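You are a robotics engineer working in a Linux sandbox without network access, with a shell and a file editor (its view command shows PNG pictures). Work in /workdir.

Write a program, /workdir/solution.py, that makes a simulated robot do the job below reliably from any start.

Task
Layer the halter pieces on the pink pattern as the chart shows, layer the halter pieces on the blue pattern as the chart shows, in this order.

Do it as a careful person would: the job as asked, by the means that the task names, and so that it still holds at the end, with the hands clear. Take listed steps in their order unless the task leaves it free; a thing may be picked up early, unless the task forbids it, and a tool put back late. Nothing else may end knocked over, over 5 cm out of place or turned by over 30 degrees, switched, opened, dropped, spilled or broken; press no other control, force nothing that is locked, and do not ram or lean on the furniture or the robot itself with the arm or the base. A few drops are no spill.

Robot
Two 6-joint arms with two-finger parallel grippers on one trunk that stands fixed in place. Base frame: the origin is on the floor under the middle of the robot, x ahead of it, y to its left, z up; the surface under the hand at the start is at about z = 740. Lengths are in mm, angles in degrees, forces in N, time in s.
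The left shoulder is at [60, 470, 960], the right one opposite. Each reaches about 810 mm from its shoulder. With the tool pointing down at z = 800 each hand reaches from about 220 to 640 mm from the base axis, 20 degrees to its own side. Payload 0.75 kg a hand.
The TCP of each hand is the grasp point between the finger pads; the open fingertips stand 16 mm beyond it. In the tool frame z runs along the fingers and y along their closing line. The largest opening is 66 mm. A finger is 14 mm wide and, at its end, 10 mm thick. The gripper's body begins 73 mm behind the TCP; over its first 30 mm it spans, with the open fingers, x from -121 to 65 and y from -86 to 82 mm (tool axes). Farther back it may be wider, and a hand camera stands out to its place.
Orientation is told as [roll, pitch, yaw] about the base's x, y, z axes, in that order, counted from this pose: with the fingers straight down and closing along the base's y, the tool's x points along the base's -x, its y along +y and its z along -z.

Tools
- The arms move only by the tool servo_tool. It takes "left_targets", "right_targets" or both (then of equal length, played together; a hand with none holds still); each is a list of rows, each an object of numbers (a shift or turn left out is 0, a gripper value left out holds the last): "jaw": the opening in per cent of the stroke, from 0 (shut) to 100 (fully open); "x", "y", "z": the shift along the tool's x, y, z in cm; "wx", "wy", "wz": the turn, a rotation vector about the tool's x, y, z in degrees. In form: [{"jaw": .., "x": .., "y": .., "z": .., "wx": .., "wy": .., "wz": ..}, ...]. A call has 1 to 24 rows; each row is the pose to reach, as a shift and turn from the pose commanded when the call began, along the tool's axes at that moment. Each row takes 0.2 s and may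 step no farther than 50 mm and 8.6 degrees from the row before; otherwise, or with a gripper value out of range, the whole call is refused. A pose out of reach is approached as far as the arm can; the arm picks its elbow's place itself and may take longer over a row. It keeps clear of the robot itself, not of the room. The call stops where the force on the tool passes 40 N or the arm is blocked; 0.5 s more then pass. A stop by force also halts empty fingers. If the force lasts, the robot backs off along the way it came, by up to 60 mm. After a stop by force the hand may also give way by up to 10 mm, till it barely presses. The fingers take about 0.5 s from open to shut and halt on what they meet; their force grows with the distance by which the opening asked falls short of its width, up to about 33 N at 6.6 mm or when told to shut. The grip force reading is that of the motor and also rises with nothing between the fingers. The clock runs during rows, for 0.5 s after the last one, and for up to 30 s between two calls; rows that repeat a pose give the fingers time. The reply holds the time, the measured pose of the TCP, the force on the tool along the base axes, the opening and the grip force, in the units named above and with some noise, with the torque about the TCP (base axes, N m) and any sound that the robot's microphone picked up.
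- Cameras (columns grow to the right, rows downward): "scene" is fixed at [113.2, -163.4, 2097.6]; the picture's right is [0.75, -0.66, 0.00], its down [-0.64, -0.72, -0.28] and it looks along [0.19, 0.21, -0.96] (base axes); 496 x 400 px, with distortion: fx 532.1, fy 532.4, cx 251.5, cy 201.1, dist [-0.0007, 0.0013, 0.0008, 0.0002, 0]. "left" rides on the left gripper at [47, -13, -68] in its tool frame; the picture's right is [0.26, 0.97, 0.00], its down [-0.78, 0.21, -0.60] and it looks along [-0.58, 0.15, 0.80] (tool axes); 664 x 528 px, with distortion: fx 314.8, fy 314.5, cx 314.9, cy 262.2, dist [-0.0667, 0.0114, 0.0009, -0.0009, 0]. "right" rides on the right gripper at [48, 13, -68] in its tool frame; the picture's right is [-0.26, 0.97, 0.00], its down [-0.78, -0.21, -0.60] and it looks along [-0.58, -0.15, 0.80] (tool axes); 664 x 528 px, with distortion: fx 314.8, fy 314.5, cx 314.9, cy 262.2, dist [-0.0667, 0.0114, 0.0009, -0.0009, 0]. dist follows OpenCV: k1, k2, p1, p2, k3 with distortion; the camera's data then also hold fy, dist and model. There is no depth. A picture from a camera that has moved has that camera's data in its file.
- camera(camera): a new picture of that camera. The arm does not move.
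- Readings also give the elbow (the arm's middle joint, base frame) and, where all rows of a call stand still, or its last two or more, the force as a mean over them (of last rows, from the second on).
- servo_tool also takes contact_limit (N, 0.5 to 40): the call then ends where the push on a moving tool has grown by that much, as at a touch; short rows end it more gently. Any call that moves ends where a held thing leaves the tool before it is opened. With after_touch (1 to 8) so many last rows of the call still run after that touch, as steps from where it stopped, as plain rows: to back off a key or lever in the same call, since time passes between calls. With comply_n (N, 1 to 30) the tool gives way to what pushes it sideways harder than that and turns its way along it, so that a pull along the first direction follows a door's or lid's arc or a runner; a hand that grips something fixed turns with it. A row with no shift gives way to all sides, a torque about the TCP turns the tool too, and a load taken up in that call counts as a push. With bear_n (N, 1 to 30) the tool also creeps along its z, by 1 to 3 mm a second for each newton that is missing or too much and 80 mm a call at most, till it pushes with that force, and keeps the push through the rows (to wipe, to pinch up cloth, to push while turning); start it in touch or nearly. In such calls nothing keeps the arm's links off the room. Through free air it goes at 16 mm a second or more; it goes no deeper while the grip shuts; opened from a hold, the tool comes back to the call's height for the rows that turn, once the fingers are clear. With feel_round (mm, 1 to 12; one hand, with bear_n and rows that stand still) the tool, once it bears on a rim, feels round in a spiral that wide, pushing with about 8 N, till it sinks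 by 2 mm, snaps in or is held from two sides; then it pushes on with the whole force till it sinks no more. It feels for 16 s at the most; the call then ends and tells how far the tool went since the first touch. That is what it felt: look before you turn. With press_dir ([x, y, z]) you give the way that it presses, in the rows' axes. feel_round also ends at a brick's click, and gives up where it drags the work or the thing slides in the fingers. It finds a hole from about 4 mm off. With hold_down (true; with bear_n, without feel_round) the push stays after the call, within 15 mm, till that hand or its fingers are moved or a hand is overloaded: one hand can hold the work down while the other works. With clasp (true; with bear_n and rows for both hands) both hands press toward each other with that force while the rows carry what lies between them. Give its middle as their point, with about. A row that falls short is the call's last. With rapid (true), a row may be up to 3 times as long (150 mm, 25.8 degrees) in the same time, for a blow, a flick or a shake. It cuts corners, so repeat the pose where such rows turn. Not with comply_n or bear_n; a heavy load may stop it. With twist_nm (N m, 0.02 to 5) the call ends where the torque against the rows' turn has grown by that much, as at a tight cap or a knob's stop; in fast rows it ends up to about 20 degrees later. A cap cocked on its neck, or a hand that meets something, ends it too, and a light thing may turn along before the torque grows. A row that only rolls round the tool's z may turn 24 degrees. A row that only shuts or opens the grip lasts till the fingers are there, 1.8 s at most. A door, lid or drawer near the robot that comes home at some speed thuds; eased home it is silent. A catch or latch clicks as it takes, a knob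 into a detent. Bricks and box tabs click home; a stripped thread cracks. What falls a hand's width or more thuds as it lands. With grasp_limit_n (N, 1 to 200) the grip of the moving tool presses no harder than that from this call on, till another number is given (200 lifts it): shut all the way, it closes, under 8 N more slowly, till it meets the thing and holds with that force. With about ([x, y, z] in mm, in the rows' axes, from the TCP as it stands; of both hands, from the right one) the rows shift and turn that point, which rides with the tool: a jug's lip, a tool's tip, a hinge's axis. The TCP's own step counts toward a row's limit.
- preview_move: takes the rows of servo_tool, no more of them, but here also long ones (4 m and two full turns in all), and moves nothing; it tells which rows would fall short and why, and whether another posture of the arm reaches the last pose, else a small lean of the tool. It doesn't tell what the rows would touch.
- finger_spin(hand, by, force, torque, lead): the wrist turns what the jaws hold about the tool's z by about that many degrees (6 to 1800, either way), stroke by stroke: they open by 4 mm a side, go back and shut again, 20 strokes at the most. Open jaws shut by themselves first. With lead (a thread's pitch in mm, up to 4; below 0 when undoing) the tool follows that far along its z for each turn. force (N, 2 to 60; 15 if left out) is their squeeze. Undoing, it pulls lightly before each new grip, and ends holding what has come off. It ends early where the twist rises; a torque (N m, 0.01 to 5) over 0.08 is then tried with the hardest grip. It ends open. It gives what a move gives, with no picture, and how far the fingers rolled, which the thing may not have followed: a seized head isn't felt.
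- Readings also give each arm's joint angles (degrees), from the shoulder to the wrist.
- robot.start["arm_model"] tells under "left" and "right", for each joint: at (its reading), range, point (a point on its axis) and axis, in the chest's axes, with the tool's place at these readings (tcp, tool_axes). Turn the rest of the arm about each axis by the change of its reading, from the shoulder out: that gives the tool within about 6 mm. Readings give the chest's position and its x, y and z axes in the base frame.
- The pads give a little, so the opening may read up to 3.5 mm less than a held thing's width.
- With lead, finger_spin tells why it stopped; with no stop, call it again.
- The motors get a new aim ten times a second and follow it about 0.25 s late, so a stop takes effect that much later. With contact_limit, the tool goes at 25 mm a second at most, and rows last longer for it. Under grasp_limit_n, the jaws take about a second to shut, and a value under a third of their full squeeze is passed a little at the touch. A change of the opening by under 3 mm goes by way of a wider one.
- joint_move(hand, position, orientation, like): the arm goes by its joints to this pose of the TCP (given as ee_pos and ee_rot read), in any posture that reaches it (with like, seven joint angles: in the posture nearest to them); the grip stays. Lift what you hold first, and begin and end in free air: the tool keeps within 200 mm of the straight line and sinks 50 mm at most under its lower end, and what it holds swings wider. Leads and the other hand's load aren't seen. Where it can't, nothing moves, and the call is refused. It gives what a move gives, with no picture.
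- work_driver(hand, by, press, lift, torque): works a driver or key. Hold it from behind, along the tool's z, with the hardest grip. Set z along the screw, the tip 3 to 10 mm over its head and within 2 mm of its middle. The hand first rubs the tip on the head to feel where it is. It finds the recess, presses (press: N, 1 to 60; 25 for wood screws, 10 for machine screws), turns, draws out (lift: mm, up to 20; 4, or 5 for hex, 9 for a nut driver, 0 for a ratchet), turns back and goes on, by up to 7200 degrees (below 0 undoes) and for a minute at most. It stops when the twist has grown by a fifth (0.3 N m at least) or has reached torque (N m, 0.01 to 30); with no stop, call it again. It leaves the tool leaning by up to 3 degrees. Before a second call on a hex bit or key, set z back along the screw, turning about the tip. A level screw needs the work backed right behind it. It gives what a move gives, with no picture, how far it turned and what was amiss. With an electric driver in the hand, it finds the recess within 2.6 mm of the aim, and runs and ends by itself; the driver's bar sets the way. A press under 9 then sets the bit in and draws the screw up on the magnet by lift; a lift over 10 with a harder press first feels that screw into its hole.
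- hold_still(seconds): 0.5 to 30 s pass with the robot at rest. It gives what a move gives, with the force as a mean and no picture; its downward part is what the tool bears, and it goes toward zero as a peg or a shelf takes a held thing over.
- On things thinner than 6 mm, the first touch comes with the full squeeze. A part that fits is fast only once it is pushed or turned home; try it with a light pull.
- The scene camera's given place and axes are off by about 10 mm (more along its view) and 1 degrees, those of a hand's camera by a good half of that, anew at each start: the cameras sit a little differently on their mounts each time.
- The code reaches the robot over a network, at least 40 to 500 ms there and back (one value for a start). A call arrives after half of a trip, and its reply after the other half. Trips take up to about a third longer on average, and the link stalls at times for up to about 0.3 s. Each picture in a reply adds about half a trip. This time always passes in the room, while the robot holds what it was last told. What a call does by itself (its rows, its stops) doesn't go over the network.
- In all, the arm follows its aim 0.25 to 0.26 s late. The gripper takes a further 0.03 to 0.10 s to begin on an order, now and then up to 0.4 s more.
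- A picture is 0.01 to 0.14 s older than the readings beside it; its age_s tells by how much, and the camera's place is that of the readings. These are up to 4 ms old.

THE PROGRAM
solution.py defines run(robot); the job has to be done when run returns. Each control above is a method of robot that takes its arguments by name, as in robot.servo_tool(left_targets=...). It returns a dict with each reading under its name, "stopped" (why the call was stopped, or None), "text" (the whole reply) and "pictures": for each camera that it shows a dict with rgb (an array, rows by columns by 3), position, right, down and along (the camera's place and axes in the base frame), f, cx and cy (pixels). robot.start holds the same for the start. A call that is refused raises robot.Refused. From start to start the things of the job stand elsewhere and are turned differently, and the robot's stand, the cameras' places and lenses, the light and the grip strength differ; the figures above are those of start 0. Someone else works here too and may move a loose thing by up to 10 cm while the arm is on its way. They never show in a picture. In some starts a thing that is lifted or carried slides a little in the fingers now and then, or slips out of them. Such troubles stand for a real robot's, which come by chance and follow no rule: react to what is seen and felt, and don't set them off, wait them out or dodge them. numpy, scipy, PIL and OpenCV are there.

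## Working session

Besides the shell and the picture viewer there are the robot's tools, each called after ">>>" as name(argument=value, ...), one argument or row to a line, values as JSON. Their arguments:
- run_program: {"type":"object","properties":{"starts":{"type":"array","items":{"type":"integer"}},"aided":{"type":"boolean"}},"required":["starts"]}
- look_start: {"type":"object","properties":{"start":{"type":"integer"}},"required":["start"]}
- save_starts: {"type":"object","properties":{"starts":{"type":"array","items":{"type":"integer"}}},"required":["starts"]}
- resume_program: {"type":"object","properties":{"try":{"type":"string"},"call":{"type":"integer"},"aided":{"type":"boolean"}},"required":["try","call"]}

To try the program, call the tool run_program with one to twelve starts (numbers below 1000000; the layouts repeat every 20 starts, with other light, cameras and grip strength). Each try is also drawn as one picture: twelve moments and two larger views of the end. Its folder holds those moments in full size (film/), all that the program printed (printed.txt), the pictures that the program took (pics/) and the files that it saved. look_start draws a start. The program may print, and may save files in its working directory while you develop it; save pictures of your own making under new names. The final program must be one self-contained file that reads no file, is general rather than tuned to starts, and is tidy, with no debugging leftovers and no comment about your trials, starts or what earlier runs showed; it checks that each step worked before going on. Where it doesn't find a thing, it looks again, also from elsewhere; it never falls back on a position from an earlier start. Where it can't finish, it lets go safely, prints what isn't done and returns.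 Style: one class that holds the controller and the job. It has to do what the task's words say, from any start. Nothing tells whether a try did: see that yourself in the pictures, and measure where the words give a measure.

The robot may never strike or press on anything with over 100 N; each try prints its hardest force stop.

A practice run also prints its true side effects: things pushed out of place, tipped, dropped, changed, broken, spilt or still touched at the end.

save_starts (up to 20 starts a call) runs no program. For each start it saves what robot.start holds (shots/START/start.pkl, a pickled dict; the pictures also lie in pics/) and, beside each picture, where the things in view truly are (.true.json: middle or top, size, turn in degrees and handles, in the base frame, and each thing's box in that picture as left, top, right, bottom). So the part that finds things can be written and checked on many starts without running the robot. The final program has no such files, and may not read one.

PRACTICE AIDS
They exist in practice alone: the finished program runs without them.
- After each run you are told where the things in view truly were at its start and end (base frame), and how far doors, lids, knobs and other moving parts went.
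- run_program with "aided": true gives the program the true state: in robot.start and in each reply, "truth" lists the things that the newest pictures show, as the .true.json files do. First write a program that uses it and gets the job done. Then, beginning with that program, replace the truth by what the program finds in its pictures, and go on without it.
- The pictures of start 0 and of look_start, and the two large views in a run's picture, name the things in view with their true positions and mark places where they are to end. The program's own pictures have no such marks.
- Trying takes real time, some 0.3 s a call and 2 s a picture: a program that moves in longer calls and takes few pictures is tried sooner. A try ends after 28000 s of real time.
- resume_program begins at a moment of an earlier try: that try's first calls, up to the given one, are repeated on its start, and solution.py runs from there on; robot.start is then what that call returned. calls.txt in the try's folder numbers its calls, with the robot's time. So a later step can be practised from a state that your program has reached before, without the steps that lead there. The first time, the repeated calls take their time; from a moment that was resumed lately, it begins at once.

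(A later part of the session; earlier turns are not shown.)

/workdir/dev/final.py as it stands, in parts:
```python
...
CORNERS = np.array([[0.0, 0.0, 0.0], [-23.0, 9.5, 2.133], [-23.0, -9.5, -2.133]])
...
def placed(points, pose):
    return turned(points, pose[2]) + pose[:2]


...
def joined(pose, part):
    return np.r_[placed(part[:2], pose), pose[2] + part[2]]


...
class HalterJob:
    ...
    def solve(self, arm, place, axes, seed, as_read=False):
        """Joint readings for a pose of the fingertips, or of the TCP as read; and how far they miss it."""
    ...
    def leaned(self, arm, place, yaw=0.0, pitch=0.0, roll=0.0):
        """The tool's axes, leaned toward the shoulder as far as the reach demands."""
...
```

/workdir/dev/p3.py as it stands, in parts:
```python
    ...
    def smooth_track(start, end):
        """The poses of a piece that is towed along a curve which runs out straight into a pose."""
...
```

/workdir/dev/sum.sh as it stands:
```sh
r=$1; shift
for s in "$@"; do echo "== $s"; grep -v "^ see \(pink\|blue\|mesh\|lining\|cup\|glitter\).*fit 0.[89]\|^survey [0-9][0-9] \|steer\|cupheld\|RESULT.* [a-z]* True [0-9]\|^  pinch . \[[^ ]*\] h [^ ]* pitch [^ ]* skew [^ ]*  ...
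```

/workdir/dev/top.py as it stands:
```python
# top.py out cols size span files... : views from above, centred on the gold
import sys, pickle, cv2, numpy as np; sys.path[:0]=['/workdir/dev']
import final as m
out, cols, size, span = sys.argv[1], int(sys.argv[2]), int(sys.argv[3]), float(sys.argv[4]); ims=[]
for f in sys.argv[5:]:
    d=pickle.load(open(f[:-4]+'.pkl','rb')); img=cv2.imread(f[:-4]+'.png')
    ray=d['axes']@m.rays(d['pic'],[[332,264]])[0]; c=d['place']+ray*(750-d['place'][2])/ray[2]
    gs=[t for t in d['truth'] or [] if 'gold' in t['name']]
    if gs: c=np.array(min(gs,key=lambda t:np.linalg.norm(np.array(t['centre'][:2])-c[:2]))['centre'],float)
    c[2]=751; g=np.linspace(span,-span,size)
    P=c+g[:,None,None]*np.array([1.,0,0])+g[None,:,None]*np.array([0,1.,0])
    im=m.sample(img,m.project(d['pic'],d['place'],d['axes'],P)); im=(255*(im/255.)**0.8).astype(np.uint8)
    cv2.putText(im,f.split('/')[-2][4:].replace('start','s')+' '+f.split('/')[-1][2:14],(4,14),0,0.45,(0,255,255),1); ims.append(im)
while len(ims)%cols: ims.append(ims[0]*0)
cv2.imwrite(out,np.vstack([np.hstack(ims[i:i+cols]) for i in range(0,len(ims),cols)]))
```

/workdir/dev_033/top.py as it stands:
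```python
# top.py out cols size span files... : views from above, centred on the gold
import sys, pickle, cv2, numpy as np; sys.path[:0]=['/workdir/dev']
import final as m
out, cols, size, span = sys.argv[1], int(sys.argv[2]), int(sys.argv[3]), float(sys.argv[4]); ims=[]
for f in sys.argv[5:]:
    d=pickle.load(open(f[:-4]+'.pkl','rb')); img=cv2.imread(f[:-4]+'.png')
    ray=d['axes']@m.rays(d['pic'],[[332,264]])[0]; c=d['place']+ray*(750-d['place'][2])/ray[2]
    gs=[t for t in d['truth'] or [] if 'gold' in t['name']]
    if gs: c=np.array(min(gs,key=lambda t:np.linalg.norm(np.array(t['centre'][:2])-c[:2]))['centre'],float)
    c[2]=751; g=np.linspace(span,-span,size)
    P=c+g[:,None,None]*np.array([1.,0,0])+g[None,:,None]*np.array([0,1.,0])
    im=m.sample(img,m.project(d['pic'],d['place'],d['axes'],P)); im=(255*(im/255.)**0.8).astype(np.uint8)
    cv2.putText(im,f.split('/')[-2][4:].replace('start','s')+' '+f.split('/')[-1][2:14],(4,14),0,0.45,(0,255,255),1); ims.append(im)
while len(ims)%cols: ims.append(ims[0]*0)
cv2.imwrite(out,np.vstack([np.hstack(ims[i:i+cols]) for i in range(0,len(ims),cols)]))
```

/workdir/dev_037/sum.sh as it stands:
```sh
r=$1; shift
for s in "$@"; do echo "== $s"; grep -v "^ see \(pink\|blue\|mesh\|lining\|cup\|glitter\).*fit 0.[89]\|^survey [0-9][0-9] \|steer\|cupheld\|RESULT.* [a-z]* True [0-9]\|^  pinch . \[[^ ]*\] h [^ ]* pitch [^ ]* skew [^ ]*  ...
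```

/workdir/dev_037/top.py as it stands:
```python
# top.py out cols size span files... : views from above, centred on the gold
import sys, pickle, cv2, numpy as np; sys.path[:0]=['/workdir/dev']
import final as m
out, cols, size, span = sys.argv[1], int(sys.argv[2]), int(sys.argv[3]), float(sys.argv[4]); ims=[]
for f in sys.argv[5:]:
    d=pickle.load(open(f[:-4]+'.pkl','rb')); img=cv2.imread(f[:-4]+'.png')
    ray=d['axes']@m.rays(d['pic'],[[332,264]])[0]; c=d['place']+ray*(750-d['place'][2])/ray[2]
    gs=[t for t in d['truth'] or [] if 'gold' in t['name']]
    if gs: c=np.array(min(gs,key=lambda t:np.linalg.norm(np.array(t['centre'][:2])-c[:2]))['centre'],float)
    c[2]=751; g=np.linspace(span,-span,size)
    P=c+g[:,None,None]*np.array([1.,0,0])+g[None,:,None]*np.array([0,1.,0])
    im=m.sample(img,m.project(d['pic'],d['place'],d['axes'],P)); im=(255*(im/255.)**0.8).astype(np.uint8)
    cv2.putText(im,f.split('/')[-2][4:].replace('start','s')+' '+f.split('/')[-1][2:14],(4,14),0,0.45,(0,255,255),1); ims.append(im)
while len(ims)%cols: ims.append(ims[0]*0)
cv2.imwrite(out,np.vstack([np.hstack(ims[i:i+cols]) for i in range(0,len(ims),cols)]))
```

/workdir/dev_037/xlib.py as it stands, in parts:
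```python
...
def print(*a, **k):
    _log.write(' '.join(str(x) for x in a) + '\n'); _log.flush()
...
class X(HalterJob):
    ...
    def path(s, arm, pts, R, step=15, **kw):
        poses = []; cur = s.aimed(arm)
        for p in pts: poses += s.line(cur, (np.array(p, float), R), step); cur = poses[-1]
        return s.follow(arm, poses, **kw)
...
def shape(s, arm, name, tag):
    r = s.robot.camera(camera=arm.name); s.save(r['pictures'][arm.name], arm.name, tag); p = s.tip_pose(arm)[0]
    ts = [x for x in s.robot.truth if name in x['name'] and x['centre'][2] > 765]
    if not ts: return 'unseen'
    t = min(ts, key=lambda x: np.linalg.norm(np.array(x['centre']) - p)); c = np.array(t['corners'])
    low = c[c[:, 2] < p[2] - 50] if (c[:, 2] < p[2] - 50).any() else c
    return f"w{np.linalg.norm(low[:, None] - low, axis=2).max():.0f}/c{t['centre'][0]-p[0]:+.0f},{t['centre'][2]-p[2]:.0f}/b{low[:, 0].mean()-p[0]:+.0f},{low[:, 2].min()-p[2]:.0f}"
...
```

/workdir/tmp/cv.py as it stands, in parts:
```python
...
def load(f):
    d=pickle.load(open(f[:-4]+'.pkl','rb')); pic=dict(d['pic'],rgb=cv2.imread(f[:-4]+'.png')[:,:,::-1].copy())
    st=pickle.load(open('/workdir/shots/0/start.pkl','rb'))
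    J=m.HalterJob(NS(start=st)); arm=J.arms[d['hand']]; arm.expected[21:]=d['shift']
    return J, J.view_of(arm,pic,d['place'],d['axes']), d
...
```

```bash
cd /workdir; sh dev/sum.sh 040 0 1 2 3 4 5 7 12 15 16 19 22 | grep -v "^survey\|^ pinch\|^ there" | cut -c1-150; grep -H "steer" runs/040*/log.txt | sed 's/runs.040_//; s/.log.txt: *steer//; s/ f[0-9,*]*//g'
```

```text
== 0
 see pink l [364.1 294.6] -0.0 fit 0.73 t61 pic 2
 tow flip l 0 facing -1 bend 48.0
 INJECT deep
 see plain l [431.2 523. ] 53.8 fit 0.88 t116 pic 7
 tow home l -1 facing 1 bend -53.8
 INJECT no peel
 INJECT deep
LIES pink plain 0, 8|0, -3|11, 7 0.44 0.35 ptp 12.9 pic 10
RESULT pink gold False 157
 s -3, -2|-5, -18|7, -7 [np.float64(0.94), np.float64(0.97), np.float64(0.38)]
 see plain l [366.5 307.3] -2.0 fit 0.45 t157 pic 11
 tow shift l 0 facing 1 bend 96.0
 see plain l [398.8 509.3] 103.5 fit 0.88 t211 pic 14
 tow shift l 1 facing 1 bend -24.0
 see plain l [374.7 508.1] 78.4 fit 0.72 t270 pic 17
 tow home l -1 facing 1 bend -78.5
LIES pink plain 1, 1|10, 0|5, 16 0.43 0.43 ptp 12.7 pic 20
RESULT pink gold False 322
 s -4, 1|-8, -22|5, -6 [np.float64(0.91), np.float64(0.98), np.float64(0.37)]
 see plain l [370.3 307.1] -9.2 fit 0.43 t322 pic 21
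 tow shift l 0 facing 1 bend 108.0
 see plain l [385.2 496.1] 99.6 fit 0.89 t375 pic 24
 tow home l -1 facing 1 bend -99.6
LIES pink plain -1, -7|8, 2|-1, 5 0.67 0.90 ptp 1.0 pic 27
== 1
 see pink l [309. 141.3] 0.1 fit 0.77 t64 pic 2
 tow flip l 0 facing -1 bend 48.0
 INJECT deep
 s -30, -57|5, 3|1, 1 [np.float64(0.44), np.float64(0.99), np.float64(0.99)]
 see plain l [372.5 363. ] 46.6 fit 0.41 t123 pic 7
 UNROLL 0
 see plain l [373.9 362.4] 45.3 fit 0.95 t144 pic 8
 tow home l -1 facing 1 bend -45.2
 INJECT no peel
 INJECT deep
LIES pink plain -2, 12|-4, 1|7, 7 0.52 0.45 ptp 7.1 pic 11
RESULT pink gold False 186
 s -4, -4|0, -4|-1, 5 [np.float64(0.96), np.float64(0.95), np.float64(0.61)]
 see plain l [311.4 151.6] 4.7 fit 0.58 t186 pic 12
 tow shift l 0 facing 1 bend 96.0
 see plain l [319.5 333.1] 97.5 fit 0.86 t244 pic 15
 tow home l -1 facing 1 bend -97.4
TROUBLE GiveUp: the left hand cannot reach [266. 102. 876.]
^^^^^^^^^^^^^^^^^^^^^^^^^^^^^^^^^^^^^^
 File "solution.py", line 412, in cross
 self.travel(arm, *rise, stop, **options)
 ~~~~~~~~~~~^^^^^^^^^^^^^^^^^^^^^^^^^^^^^
 File "solution.py", line 399, in travel
 stopped = self.follow(arm, [(row[:3], self.leaned(arm, row[:3], *row[3:])) for row in way[1:, **options)
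 File "solution.py", line 325, in follow
 raise GiveUp(f"the {arm.name} hand cannot reach {np.round(place)}")
GiveUp: the left hand cannot reach [293. 262. 923.]

== 2
 tow flip l 0 facing -1 bend 48.0
 INJECT deep
 see plain l [367.9 502. ] 51.7 fit 0.95 t116 pic 7
 tow home l -1 facing 1 bend -51.7
 INJECT no peel
 INJECT deep
LIES pink plain 2, 12|-1, -1|25, 6 0.53 0.66 ptp 14.0 pic 10
RESULT pink gold False 151
 s -7, -12|0, -3|1, 3 [np.float64(0.96), np.float64(0.96), np.float64(0.71)]
 see plain l [322.1 302.5] 8.5 fit 0.48 t151 pic 11
 tow shift l 0 facing 1 bend 96.0
 see plain l [330.1 479.1] 93.3 fit 0.93 t233 pic 16
 tow home l -1 facing 1 bend -93.3
LIES pink plain 0, -8|6, -1|-1, 2 0.71 0.94 ptp 0.3 pic 19
 aside 0.0
 aside 0.0
 aside 0.0
 aside 0.0
LIES pink mesh -51, 22|-17, -2|-37, -25 0.21 0.06 ptp 22.8 pic 30
RESULT pink mesh False 398
 s -21, 21|-76, 43|-5, -47 [np.float64(0.45), np.float64(0.41), np.float64(0.37)]
 see mesh l [288.7 309.5] -18.1 fit 0.32 t398 pic 31
 UNROLL 1
LIES pink mesh None 0.00 0.00 ptp None pic 32
RESULT pink mesh False 425
 s -26, -43|6, -44|51, -65 [np.float64(0.54), np.float64(0.41), np.float64(0.75)]
 see mesh l [210.9 396.1] -70.6 fit 0.30 t425 pic 33
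 nopinch 47.8
TROUBLE GiveUp: the mesh piece lies too near the robot
== 3
 tow flip l 0 facing -1 bend 48.0
 see plain l [351.7 335. ] 48.2 fit 0.99 t119 pic 7
 tow home l -1 facing 1 bend -48.2
 INJECT no peel
 INJECT deep
LIES pink plain 0, 9|-2, -1|14, 5 0.57 0.79 ptp 8.7 pic 10
RESULT pink gold False 163
 s -6, -9|0, -3|-1, 2 [np.float64(0.98), np.float64(0.98), np.float64(0.81)]
 see plain l [316.7 147. ] 6.5 fit 0.64 t163 pic 11
 tow shift l 0 facing 1 bend 72.0
 see plain l [369.5 295.1] 71.1 fit 0.97 t213 pic 14
 tow home l -1 facing 1 bend -71.2
LIES pink plain 0, -3|5, 1|0, 4 0.71 0.97 ptp 0.4 pic 17
 aside 0.0
LIES pink mesh 4, 1|1, -3|6, -4 0.90 0.83 ptp 1.5 pic 27
== 4
 tow flip l 0 facing -1 bend 48.0
 see plain l [361.6 340.8] 49.6 fit 0.98 t124 pic 7
 tow home l -1 facing 1 bend -49.6
 INJECT no peel
 INJECT deep
LIES pink plain 0, 6|1, 0|21, 6 0.53 0.59 ptp 12.8 pic 10
RESULT pink gold False 164
 s -10, -15|0, -3|0, 4 [np.float64(0.99), np.float64(0.97), np.float64(0.72)]
 see plain l [321.9 151.2] 7.8 fit 0.54 t164 pic 11
 tow shift l 0 facing 1 bend 108.0
 see plain l [313.3 340.4] 99.2 fit 0.92 t216 pic 14
 tow home l -1 facing 1 bend -99.2
TROUBLE GiveUp: the left hand cannot reach [269. 101. 876.]
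^^^^^^^^^^^^^^^^^^^^^^^^^^^^^^^^^^^^^^
 File "solution.py", line 412, in cross
 self.travel(arm, *rise, stop, **options)
 ~~~~~~~~~~~^^^^^^^^^^^^^^^^^^^^^^^^^^^^^
 File "solution.py", line 399, in travel
 stopped = self.follow(arm, [(row[:3], self.leaned(arm, row[:3], *row[3:])) for row in way[1:, **options)
 File "solution.py", line 325, in follow
 raise GiveUp(f"the {arm.name} hand cannot reach {np.round(place)}")
GiveUp: the left hand cannot reach [292. 244. 920.]

== 5
 tow flip l 0 facing -1 bend 48.0
 INJECT deep
 s -24, -59|1, 1|3, 5 [np.float64(0.87), np.float64(0.99), np.float64(0.99)]
 see plain l [388.8 356.7] 39.3 fit 0.34 t119 pic 7
 UNROLL 0
 see plain l [389. 358.] 39.9 fit 0.96 t138 pic 8
 tow home l -1 facing 1 bend -39.9
 INJECT no peel
 INJECT deep
LIES pink plain 1, 15|-1, 4|20, 9 0.52 0.70 ptp 11.2 pic 11
RESULT pink gold False 173
 s -7, -10|0, -2|2, 2 [np.float64(0.97), np.float64(0.99), np.float64(0.79)]
 see plain l [321.5 158.4] 7.7 fit 0.62 t173 pic 12
 tow shift l 0 facing 1 bend 72.0
 nopinch +2.1/1.5 47.9
TROUBLE GiveUp: the gold piece has moved
 s -8, 2|3, -1|1, -1 [np.float64(0.64), np.float64(0.99), np.float64(0.98)]
 see plain l [322.5 158.3] 7.1 fit 0.55 t240 pic 17
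 tow shift l 1 facing -1 bend -60.0
 s 1, 1|-31, -11|3, 0 [np.float64(0.97), np.float64(0.58), np.float64(0.62)]
 see plain l [377.5 308.6] -59.3 fit 0.41 t297 pic 20
 tow shift l 1 facing 1 bend 24.0
 nopinch -0.7/2.2 48.0
TROUBLE GiveUp: the gold piece has moved
 s 1, 2|-17, -4|5, 1 [np.float64(0.95), np.float64(0.44), np.float64(0.61)]
 see plain l [376. 309.8] -56.0 fit 0.36 t374 pic 25
 tow shift l 0 facing 1 bend 0.0
 s -7, 0|3, -5|1, 2 [np.float64(0.64), np.float64(0.94), np.float64(0.99)]
 see plain l [376. 303.3] -43.1 fit 0.58 t429 pic 28
 tow home l -1 facing 1 bend 43.1
LIES pink plain -6, 5|-5, 0|0, 4 0.65 0.91 ptp 1.1 pic 31
== 7
 tow flip l 0 facing -1 bend 48.0
 see plain l [362.8 489.2] 50.2 fit 0.98 t114 pic 7
 tow home l -1 facing 1 bend -50.2
 INJECT no peel
 INJECT deep
LIES pink plain -2, 10|-3, 1|12, 9 0.53 0.66 ptp 8.8 pic 10
RESULT pink gold False 150
 s -7, -10|0, -3|-7, 3 [np.float64(0.99), np.float64(0.97), np.float64(0.41)]
 see plain l [316.9 300.2] 6.5 fit 0.51 t150 pic 11
 tow shift l 0 facing 1 bend 96.0
 see plain l [324.9 482.3] 100.5 fit 0.95 t208 pic 14
 tow home l -1 facing 1 bend -100.5
LIES pink plain 1, -6|6, 1|0, 3 0.76 0.95 ptp 1.5 pic 17
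 aside 0.0
LIES pink mesh -2, -2|-4, -6|0, -6 0.95 0.90 ptp 0.8 pic 27
== 12
 tow flip l 0 facing -1 bend 48.0
 INJECT deep
 GRIPSTOP stopped in row 1 (left hand): the force on the tool passed its limit at 46 N (the readings are from after the stop); the
 see plain l [364.1 457.4] 45.6 fit 0.95 t144 pic 7
 tow home l -1 facing 1 bend -45.6
 INJECT no peel
 INJECT deep
LIES pink plain -5, 13|-11, -3|14, 3 0.53 0.85 ptp 8.5 pic 10
RESULT pink gold False 186
 s -4, -9|1, -2|1, 3 [np.float64(0.96), np.float64(0.95), np.float64(0.92)]
 see plain l [305.6 247.8] 9.3 fit 0.59 t186 pic 11
 tow shift l 0 facing 1 bend 84.0
 see plain l [332.7 439.7] 88.8 fit 0.83 t284 pic 16
 tow home l -1 facing 1 bend -88.7
LIES pink plain 2, -4|8, 2|2, 5 0.71 0.97 ptp 1.1 pic 19
== 15
 tow flip l 0 facing -1 bend 48.0
 s -22, -54|2, 0|3, 3 [np.float64(0.63), np.float64(0.99), np.float64(0.99)]
 see plain l [397.2 454. ] 42.5 fit 0.35 t137 pic 8
 UNROLL 0
 see plain l [395.4 455.2] 45.2 fit 0.76 t157 pic 9
 tow home l -1 facing 1 bend -45.2
 INJECT no peel
 INJECT deep
 stack moved [-51.2 4.1] -116.2 0.55
LIES pink plain 25, -1|34, -21|33, -13 0.58 0.69 ptp 4.4 pic 12
RESULT pink gold False 196
 see plain l [365.4 249.2] -1.7 fit 0.92 t196 pic 13
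 tow shift l 0 facing 1 bend -60.0
 see plain l [403.8 170.6] -60.5 fit 0.94 t240 pic 16
 tow home l -1 facing -1 bend -55.7
LIES pink plain -19, 9|-5, -18|12, 2 0.69 0.89 ptp 3.6 pic 19
 stroke [-35.3 52.6] [ 4.6 17.9]
LIES pink plain -12, 10|-3, -9|9, 6 0.68 0.92 ptp 1.8 pic 20
 stroke [ 45.8 -11.4] [11.9 -9.7]
LIES pink plain 1, 1|4, -7|9, -3 0.71 0.95 ptp 0.5 pic 21
== 16
 tow shift l 1 facing 1 bend 0.0
 tow flip l 0 facing -1 bend 84.0
 see plain l [290.1 356.5] 86.0 fit 0.98 t185 pic 10
 tow home l -1 facing 1 bend -86.1
 INJECT no peel
 INJECT deep
 SHORT row 5 (row 5: the arm can't take that pose from this posture; short by 13.0 mm and 3.0 degrees)
 STOP left 216 the pose is out of reach [339.2 302.1 789.2]
 SHORT row 1 (row 1: the arm can't take that pose from this posture; short by 13.0 mm and 3.0 degrees)
 STOP left 217 the pose is out of reach [339. 302.1 790.3]
TROUBLE GiveUp: the left hand was stopped: the pose is out of reach
 see plain l [293.1 353.4] 84.6 fit 0.95 t266 pic 14
 tow home l -1 facing 1 bend -84.7
LIES pink plain 4, -18|15, -3|-2, 1 0.82 0.92 ptp 1.1 pic 17
 stroke [-37.1 46.7] [-14.6 2.8]
LIES pink plain 4, -18|15, -3|-2, 1 0.82 0.92 ptp 1.3 pic 18
 stroke [-37. 46.7] [-14.7 2.8]
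LIES pink plain 4, -18|15, -3|-2, 1 0.81 0.91 ptp 1.0 pic 19
 stroke [-37.1 46.7] [-14.6 2.8]
LIES pink plain 4, -18|15, -3|-2, 1 0.81 0.93 ptp 0.6 pic 20
RESULT pink gold False 351
 see plain l [264.4 181.6] -7.6 fit 0.87 t351 pic 21
 tow shift l 0 facing 1 bend -24.0
 see plain l [288.4 153.6] -25.9 fit 0.79 t427 pic 26
 tow shift l 1 facing 1 bend -12.0
== 19
 tow shift l 1 facing 1 bend 0.0
 tow flip l 0 facing -1 bend 84.0
 INJECT deep
 GRIPSTOP stopped in row 1 (left hand): the force on the tool passed its limit at 47 N (the readings are from after the stop); the
 see plain l [288.8 384.4] 82.8 fit 0.95 t164 pic 10
 tow home l -1 facing 1 bend -82.8
 INJECT no peel
 INJECT deep
 SHORT row 5 (row 5: the arm can't take that pose from this posture; short by 9.0 mm and 3.0 degrees)
 STOP left 191 the pose is out of reach [336. 325.9 792. ]
LIES pink plain 9, -6|13, -3|10, 9 0.54 0.82 ptp 9.9 pic 13
RESULT pink gold False 204
 s -2, -1|-6, -11|5, 1 [np.float64(0.96), np.float64(0.97), np.float64(0.84)]
 see plain l [270.6 194.7] -5.4 fit 0.62 t204 pic 14
 tow shift l 0 facing 1 bend 108.0
 see plain l [273.4 400.8] 97.3 fit 0.93 t253 pic 17
 tow home l -1 facing 1 bend -97.3
 SHORT row 2 (row 2: the arm can't take that pose from this posture; short by 6.0 mm and 1.0 degrees)
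 STOP left 283 the pose is out of reach [306.6 370.6 796.4]
 SHORT row 12 (row 12: joint 4, 6 at its end (1 is at the shoulder); short by 3.0 mm and 9.0 degrees)
 STOP left 309 the pose is out of reach [214.7 153. 881.9]
TROUBLE GiveUp: the left hand cannot reach [225. 156. 880.]
^^^^^^^^^^^^^^^^^^^^^^^^^^^^^^^^^^^^^^
 File "solution.py", line 412, in cross
 self.travel(arm, *rise, stop, **options)
 ~~~~~~~~~~~^^^^^^^^^^^^^^^^^^^^^^^^^^^^^
 File "solution.py", line 399, in travel
 stopped = self.follow(arm, [(row[:3], self.leaned(arm, row[:3], *row[3:])) for row in way[1:, **options)
 File "solution.py", line 325, in follow
 raise GiveUp(f"the {arm.name} hand cannot reach {np.round(place)}")
GiveUp: the left hand cannot reach [225. 177. 889.]

== 22
 tow flip l 0 facing -1 bend 48.0
 see plain l [357.1 496. ] 46.8 fit 0.98 t126 pic 7
 tow home l -1 facing 1 bend -46.8
 INJECT no peel
 INJECT deep
LIES pink plain 1, 5|3, 1|5, 13 0.49 0.47 ptp 11.2 pic 10
RESULT pink gold False 163
 s -2, 0|-7, -17|7, -7 [np.float64(0.98), np.float64(0.97), np.float64(0.42)]
 see plain l [313.9 303.1] -5.3 fit 0.56 t163 pic 11
 tow shift l 0 facing 1 bend 108.0
 see plain l [315.2 491.1] 100.1 fit 0.92 t223 pic 14
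 tow home l -1 facing 1 bend -100.0
LIES pink plain -3, -6|1, -1|-3, 2 0.74 0.88 ptp 0.4 pic 17
 aside 0.0
 aside 8.6
LIES pink mesh -1, -2|0, -3|1, -5 0.89 0.78 ptp 1.0 pic 34
start2 -41/-0.2/+11
start2 -51/+0.3/+22
start2 -53/+0.1/+20
start2 -57/+0.0/+30
start22 -46/-4.3/-23 | -28/-11.6/-3 | -20/-12.2/+15 | -7/-9.4/+18 | -2/-8.7/-1 | -1/-8.6/-2
start22 -46/-4.4/-1 | -31/-1.8/+1 | -19/-2.2/-2 | -11/-2.4/-0 | -4/-2.7/-2 | -2/-2.7/-1
start3 -50/-14.8/-11 | -38/-12.5/+10 | -18/-8.9/+6 | -11/-7.8/+16 | 0/-8.6/-5 | 1/-8.0/-3
start7 -51/-16.1/-17 | -33/-11.3/+18 | -16/-7.5/+9 | -9/-6.6/+12 | -2/-5.6/+1 | -1/-5.5/-2
```

```bash
cd /workdir && python dev/top.py tmp/a.png 5 330 190 runs/040_start15/x_002*.png runs/040_start15/x_00[89]*.png runs/040_start15/x_01[123]*.png runs/040_start2/x_02[2-9]*.png runs/040_start2/x_030*.png; python - <<'E'
import cv2, numpy as np, glob
a=cv2.imread('/workdir/tmp/a.png')
ps=[cv2.resize(cv2.imread(f)[:, 60:420], (396,330)) for f in sorted(glob.glob('/workdir/runs/040_start15/p_*.png'))[:4]]
b=np.hstack(ps); b=np.pad(b,((0,0),(0,a.shape[1]-b.shape[1]),(0,0)))
cv2.imwrite('/workdir/tmp/a.png',np.vstack([a,b]))
E
grep steer runs/040_start2/log.txt; grep -h "stack moved" runs/03[2-7]*/log.txt | head
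```

```text
  steer -41/-0.2/+11 f8,44
  steer -51/+0.3/+22 f7,59
  steer -53/+0.1/+20 f10,59
  steer -57/+0.0/+30 f13,64
```

View /workdir/tmp/a.png

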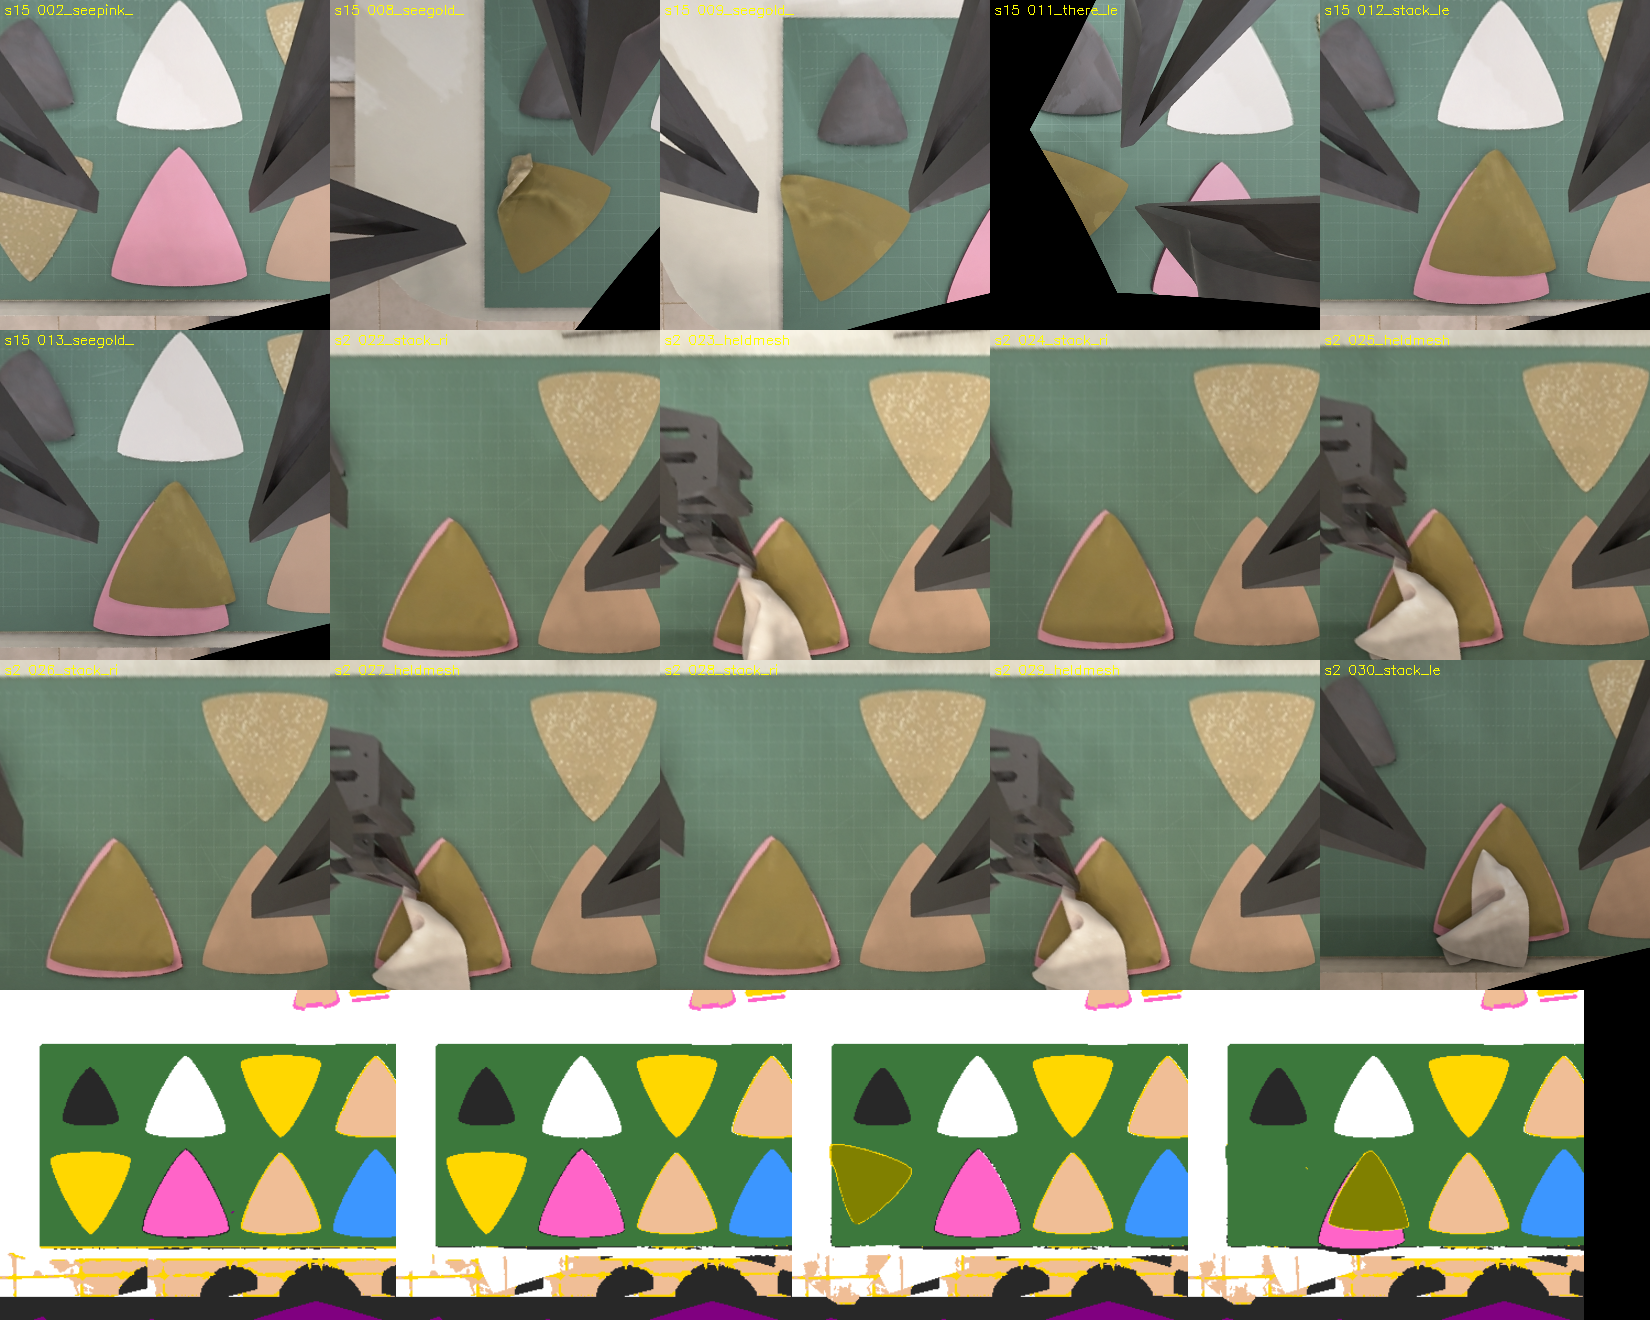

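```bash
cd /workdir && grep -A8 "see mesh" runs/040_start2/log.txt | head -8; grep -h -A4 "see \(mesh\|lining\)" runs/03[237]_start*/log.txt runs/040*/log.txt | grep "pinch\|steer" | sed 's/ lands . stops .//; s/  steer \([^ ]*\) \([^ ]*\).*/ \2/' | awk '/pinch/{printf "\n"} {printf "%s", $0}' | awk '{gsub(/\[|\]/,""); n=split($0,a," "); print $0}' | sed 's/  */ /g' | awk '{f=$0; sub(/.* f/,"",f); split(f,b,","); print b[1], $0}' | sort -n | head -24; ls runs/040_start2/film; cat > tmp/jp.py <<'E'
import sys, pickle; sys.path[:0]=['/workdir/dev']
import numpy as np, final as m
from types import SimpleNamespace as S
np.set_printoptions(precision=0, suppress=True, linewidth=150)
j = m.HalterJob(S(start=pickle.load(open('/workdir/shots/1/start.pkl','rb')))); arm=j.arms['left']
for pose, st in (([319.5,333.1,97.5],[312,143,0]), ([273.4,400.8,97.3],[262,193,0]), ([290.1,356.5,86],[262,193,0])):
    pose=np.array(pose)*[1,1,np.pi/180]; st=np.array(st,float)
    tr=j.smooth_track(m.joined(pose,m.CORNERS[-1]), m.joined(st,m.CORNERS[-1]))[::2]; q=arm.home
    over=lambda p,back,h,lean: np.r_[m.placed([68.5-back,0],p), 749+h, p[2], lean]
    L=-m.TOW_LEAN
    stops=[over(tr[0],0,14,0)]+[over(tr[0],*s) for s in ((25,25,0),(60,45,L/3),(90,50,L/1.5),(50,50,L/1.2))]+[over(p,16,45,L) for p in tr]+[over(tr[-1],b,h,L) for b,h in ((45,60),(145,56),(19,42))]
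    for s in stops:
        q,miss=j.solve(arm,s[:3],j.leaned(arm,s[:3],s[3],s[4]),q); print(s[:3],np.degrees(s[3:]),np.degrees(q),round(miss))
    print()
E
python tmp/jp.py
```

```text
 see mesh l [488.4 289.9] -0.0 fit 0.93 top 0 t288 pic 20
  pinch l [-7.6] h 1.0 pitch 0.0 skew 0.0 o 1.5 lands 1 stops 1 -0.4/1.5
  aside 0.0
  steer -41/-0.2/+11 f8,44
  aside 0.0
  steer -51/+0.3/+22 f7,59
  aside 0.0
  steer -53/+0.1/+20 f10,59
 
 nopinch 47.8  nopinch 47.8
 pinch l -5.6 0.3 h 0.3 pitch 0.0 skew 0.0 o 1.6  pinch l -5.6 0.3 h 0.3 pitch 0.0 skew 0.0 o 1.6
 pinch l -8. -2.3 h 0.4 pitch 0.0 skew 0.0 o 1.8  pinch l -8. -2.3 h 0.4 pitch 0.0 skew 0.0 o 1.8
 pinch r -1.5 -3.3 h 2.3 pitch -36.0 skew 8.0 o 1.8  pinch r -1.5 -3.3 h 2.3 pitch -36.0 skew 8.0 o 1.8
 pinch r -5.3 1.3 h 1.2 pitch 0.0 skew 0.0 o 1.7  pinch r -5.3 1.3 h 1.2 pitch 0.0 skew 0.0 o 1.7
 pinch r -5.6 0.3 h 0.0 pitch 0.0 skew -0.0 o 2.0  pinch r -5.6 0.3 h 0.0 pitch 0.0 skew -0.0 o 2.0
 pinch r -5.9 -0.6 h 1.8 pitch -30.0 skew 0.0 o 1.6  pinch r -5.9 -0.6 h 1.8 pitch -30.0 skew 0.0 o 1.6
 pinch r -7.3 -1.2 h 0.2 pitch 0.0 skew 0.0 o 2.2  pinch r -7.3 -1.2 h 0.2 pitch 0.0 skew 0.0 o 2.2
 pinch r -7.6 -1.5 h 0.9 pitch 0.0 skew 0.0 o 1.9  pinch r -7.6 -1.5 h 0.9 pitch 0.0 skew 0.0 o 1.9
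 pinch r -7.7 -1.1 h 1.1 pitch 0.0 skew 0.0 o 1.6  pinch r -7.7 -1.1 h 1.1 pitch 0.0 skew 0.0 o 1.6
 pinch r -8. 4. h 1.0 pitch 0.0 skew 0.0 o 1.7  pinch r -8. 4. h 1.0 pitch 0.0 skew 0.0 o 1.7
 pinch r -8.1 -0.5 h -0.5 pitch 0.0 skew 0.0 o 1.5  pinch r -8.1 -0.5 h -0.5 pitch 0.0 skew 0.0 o 1.5
 pinch r -8.2 3.2 h -0.0 pitch 0.0 skew 0.0 o 1.6  pinch r -8.2 3.2 h -0.0 pitch 0.0 skew 0.0 o 1.6
 pinch r -8.8 2.6 h 0.4 pitch 0.0 skew 0.0 o 2.4  pinch r -8.8 2.6 h 0.4 pitch 0.0 skew 0.0 o 2.4
 pinch r -9.7 -1.5 h 0.2 pitch 0.0 skew 0.0 o 1.7  pinch r -9.7 -1.5 h 0.2 pitch 0.0 skew 0.0 o 1.7
8  pinch l -7.6 h 1.0 pitch 0.0 skew 0.0 o 1.5 -0.4/1.5 f8,44
18  pinch l -6.2 h 1.2 pitch 0.0 skew 0.0 o 1.5 -1.8/1.5 f18,79
19  pinch r -6.4 h -0.2 pitch 0.0 skew 0.0 o 1.3 -1.6/1.3 f15,87 f19,87
24  pinch r -4.2 h 1.8 pitch -30.0 skew 0.0 o 1.6 f22,76 f24,73
29  pinch r -5.3 h 0.7 pitch -30.0 skew 0.0 o 1.8 +0.3/1.8 f29,80
36  pinch r -1.4 h 2.9 pitch -36.0 skew 16.0 o 1.5 -1.8/1.5 f36,75
39  pinch l -8.2 h 2.0 pitch -12.0 skew -0.0 o 1.5 f39,81
41  pinch l -9.3 h 1.2 pitch -12.0 skew 0.0 o 1.4 f41,70
00_0s.png
01_30s.png
02_55s.png
03_80s.png
04_107s.png
05_133s.png
06_161s.png
07_202s.png
08_261s.png
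09_330s.png
10_391s.png
11_484s.png
[394. 283. 763.] [-25.   0.] [ 29.  26. 112.   0.  42.   4.] 0
[371. 293. 774.] [-25.   0.] [ 30.  22. 118.   0.  41.   5.] 0
[340. 308. 794.] [-25. -10.] [ 31.  10. 133.  -2.  27.   8.] 0
[312. 321. 799.] [-25. -20.] [ 32.   1. 147. -13.  12.  20.] 0
[349. 304. 799.] [-25. -25.] [ 32.   6. 143. -24.   7.  31.] 0
[380. 290. 794.] [-25. -30.] [ 31.  11. 140. -93.   3.  99.] 0
[376. 253. 794.] [-43. -30.] [  31.   13.  136. -107.   -6.   96.] 0
[374. 225. 794.] [-55. -30.] [  32.   15.  132. -115.  -12.   95.] 0
[370. 197. 794.] [-65. -30.] [  34.   18.  127. -120.  -18.   93.] 0
[360. 171. 794.] [-76. -30.] [  36.   20.  123. -124.  -23.   90.] 0
[343. 148. 794.] [-88. -30.] [  38.   22.  120. -127.  -29.   85.] 0
[321. 130. 794.] [-100.  -30.] [  40.   23.  117. -130.  -34.   80.] 0
[297. 116. 794.] [-111.  -30.] [  43.   24.  114. -133.  -39.   75.] 0
[276. 104. 794.] [-119.  -30.] [  46.   25.  113. -135.  -42.   72.] 0
[261.  89. 794.] [-122.  -30.] [  49.   26.  111. -135.  -43.   73.] 0
[276. 114. 809.] [-122.  -30.] [  45.   23.  113. -137.  -46.   71.] 0
[330. 198. 805.] [-122.  -30.] [  29.   23.  115. -141.  -52.   60.] 0
[263.  92. 791.] [-122.  -30.] [  48.   26.  111. -135.  -43.   72.] 0

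[348. 350. 763.] [-25.   0.] [ 23.  18. 128.  -0.  34.  -2.] 0
[325. 361. 774.] [-25.   0.] [ 22.  13. 134.  -0.  34.  -3.] 0
[293. 376. 794.] [-25. -10.] [ 22.  -0. 148.   2.  22.  -5.] 0
[266. 388. 799.] [-25. -20.] [ 20. -10. 161.  10.   9. -15.] 0
[303. 371. 799.] [-25. -25.] [ 21.  -4. 157.  40.   3. -44.] 0
[333. 357. 794.] [-25. -30.] [  21.    2.  154.  163.    7. -166.] 0
[329. 318. 794.] [-45. -30.] [  22.    5.  150.  104.   12. -124.] 0
[326. 287. 794.] [-58. -30.] [  24.    7.  146.   86.   16. -116.] 0
[320. 258. 794.] [-68. -30.] [  27.    9.  142.   76.   20. -112.] 0
[310. 231. 794.] [-79. -30.] [  31.   11.  139.   69.   24. -111.] 0
[293. 206. 794.] [-90. -30.] [  34.   13.  135.   63.   28. -112.] 0
[271. 186. 794.] [-102.  -30.] [  38.   15.  133.   58.   32. -114.] 0
[248. 171. 794.] [-112.  -30.] [  42.   16.  131.   54.   36. -116.] 0
[227. 156. 794.] [-120.  -30.] [  46.   17.  129.   52.   38. -117.] 0
[211. 139. 794.] [-122.  -30.] [  50.   17.  128.   52.   37. -116.] 0
[226. 164. 809.] [-122.  -30.] [  44.   14.  129.   48.   41. -116.] 0
[280. 248. 805.] [-122.  -30.] [  26.   14.  130.   42.   48. -128.] 0
[213. 142. 791.] [-122.  -30.] [  49.   18.  128.   52.   37. -117.] 0

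[353. 292. 763.] [-36.   0.] [ 31.  21. 121.  -0.  37.  -5.] 0
[333. 307. 774.] [-36.   0.] [ 31.  17. 127.  -0.  37.  -5.] 0
[305. 328. 794.] [-36. -10.] [ 29.   4. 142.   3.  24.  -9.] 0
[281. 346. 799.] [-36. -20.] [ 27.  -5. 155.  18.  10. -26.] 0
[313. 322. 799.] [-36. -25.] [ 28.   1. 151.  42.   5. -49.] 0
[340. 302. 794.] [-36. -30.] [  28.    6.  148.  133.    5. -140.] 0
[330. 271. 794.] [-53. -30.] [  29.    8.  145.   92.   12. -113.] 0
[321. 247. 794.] [-65. -30.] [  31.   10.  142.   79.   17. -109.] 0
[311. 224. 794.] [-75. -30.] [  33.   11.  139.   71.   21. -109.] 0
[297. 204. 794.] [-85. -30.] [  35.   13.  136.   66.   25. -109.] 0
[280. 187. 794.] [-95. -30.] [  38.   14.  134.   61.   29. -111.] 0
[260. 174. 794.] [-105.  -30.] [  41.   15.  132.   57.   33. -114.] 0
[241. 163. 794.] [-114.  -30.] [  43.   16.  130.   54.   36. -116.] 0
[224. 152. 794.] [-120.  -30.] [  46.   17.  129.   52.   37. -117.] 0
[211. 139. 794.] [-122.  -30.] [  50.   17.  128.   52.   37. -116.] 0
[226. 164. 809.] [-122.  -30.] [  44.   14.  129.   48.   41. -116.] 0
[280. 248. 805.] [-122.  -30.] [  26.   14.  130.   42.   48. -128.] 0
[213. 142. 791.] [-122.  -30.] [  49.   18.  128.   52.   37. -117.] 0
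```

```bash
cd /workdir && python - <<'E'
import cv2, numpy as np, glob
a=[cv2.imread(f) for f in ['runs/040_start2/film/09_330s.png','runs/040_start2/film/10_391s.png']]
print(a[0].shape)
b=[cv2.imread(f) for f in ['runs/040_start2/x_022_stack_right.png','runs/040_start2/x_024_stack_right.png']]
h=480
r=lambda im: cv2.resize(im,(int(im.shape[1]*h/im.shape[0]),h))
top=np.hstack([r(i) for i in a]); bot=np.hstack([r(i) for i in b]); w=max(top.shape[1],bot.shape[1])
p=lambda i: np.pad(i,((0,0),(0,w-i.shape[1]),(0,0)))
cv2.imwrite('tmp/a.png',np.vstack([p(top),p(bot)]))
E
```

```text
(400, 640, 3)
```

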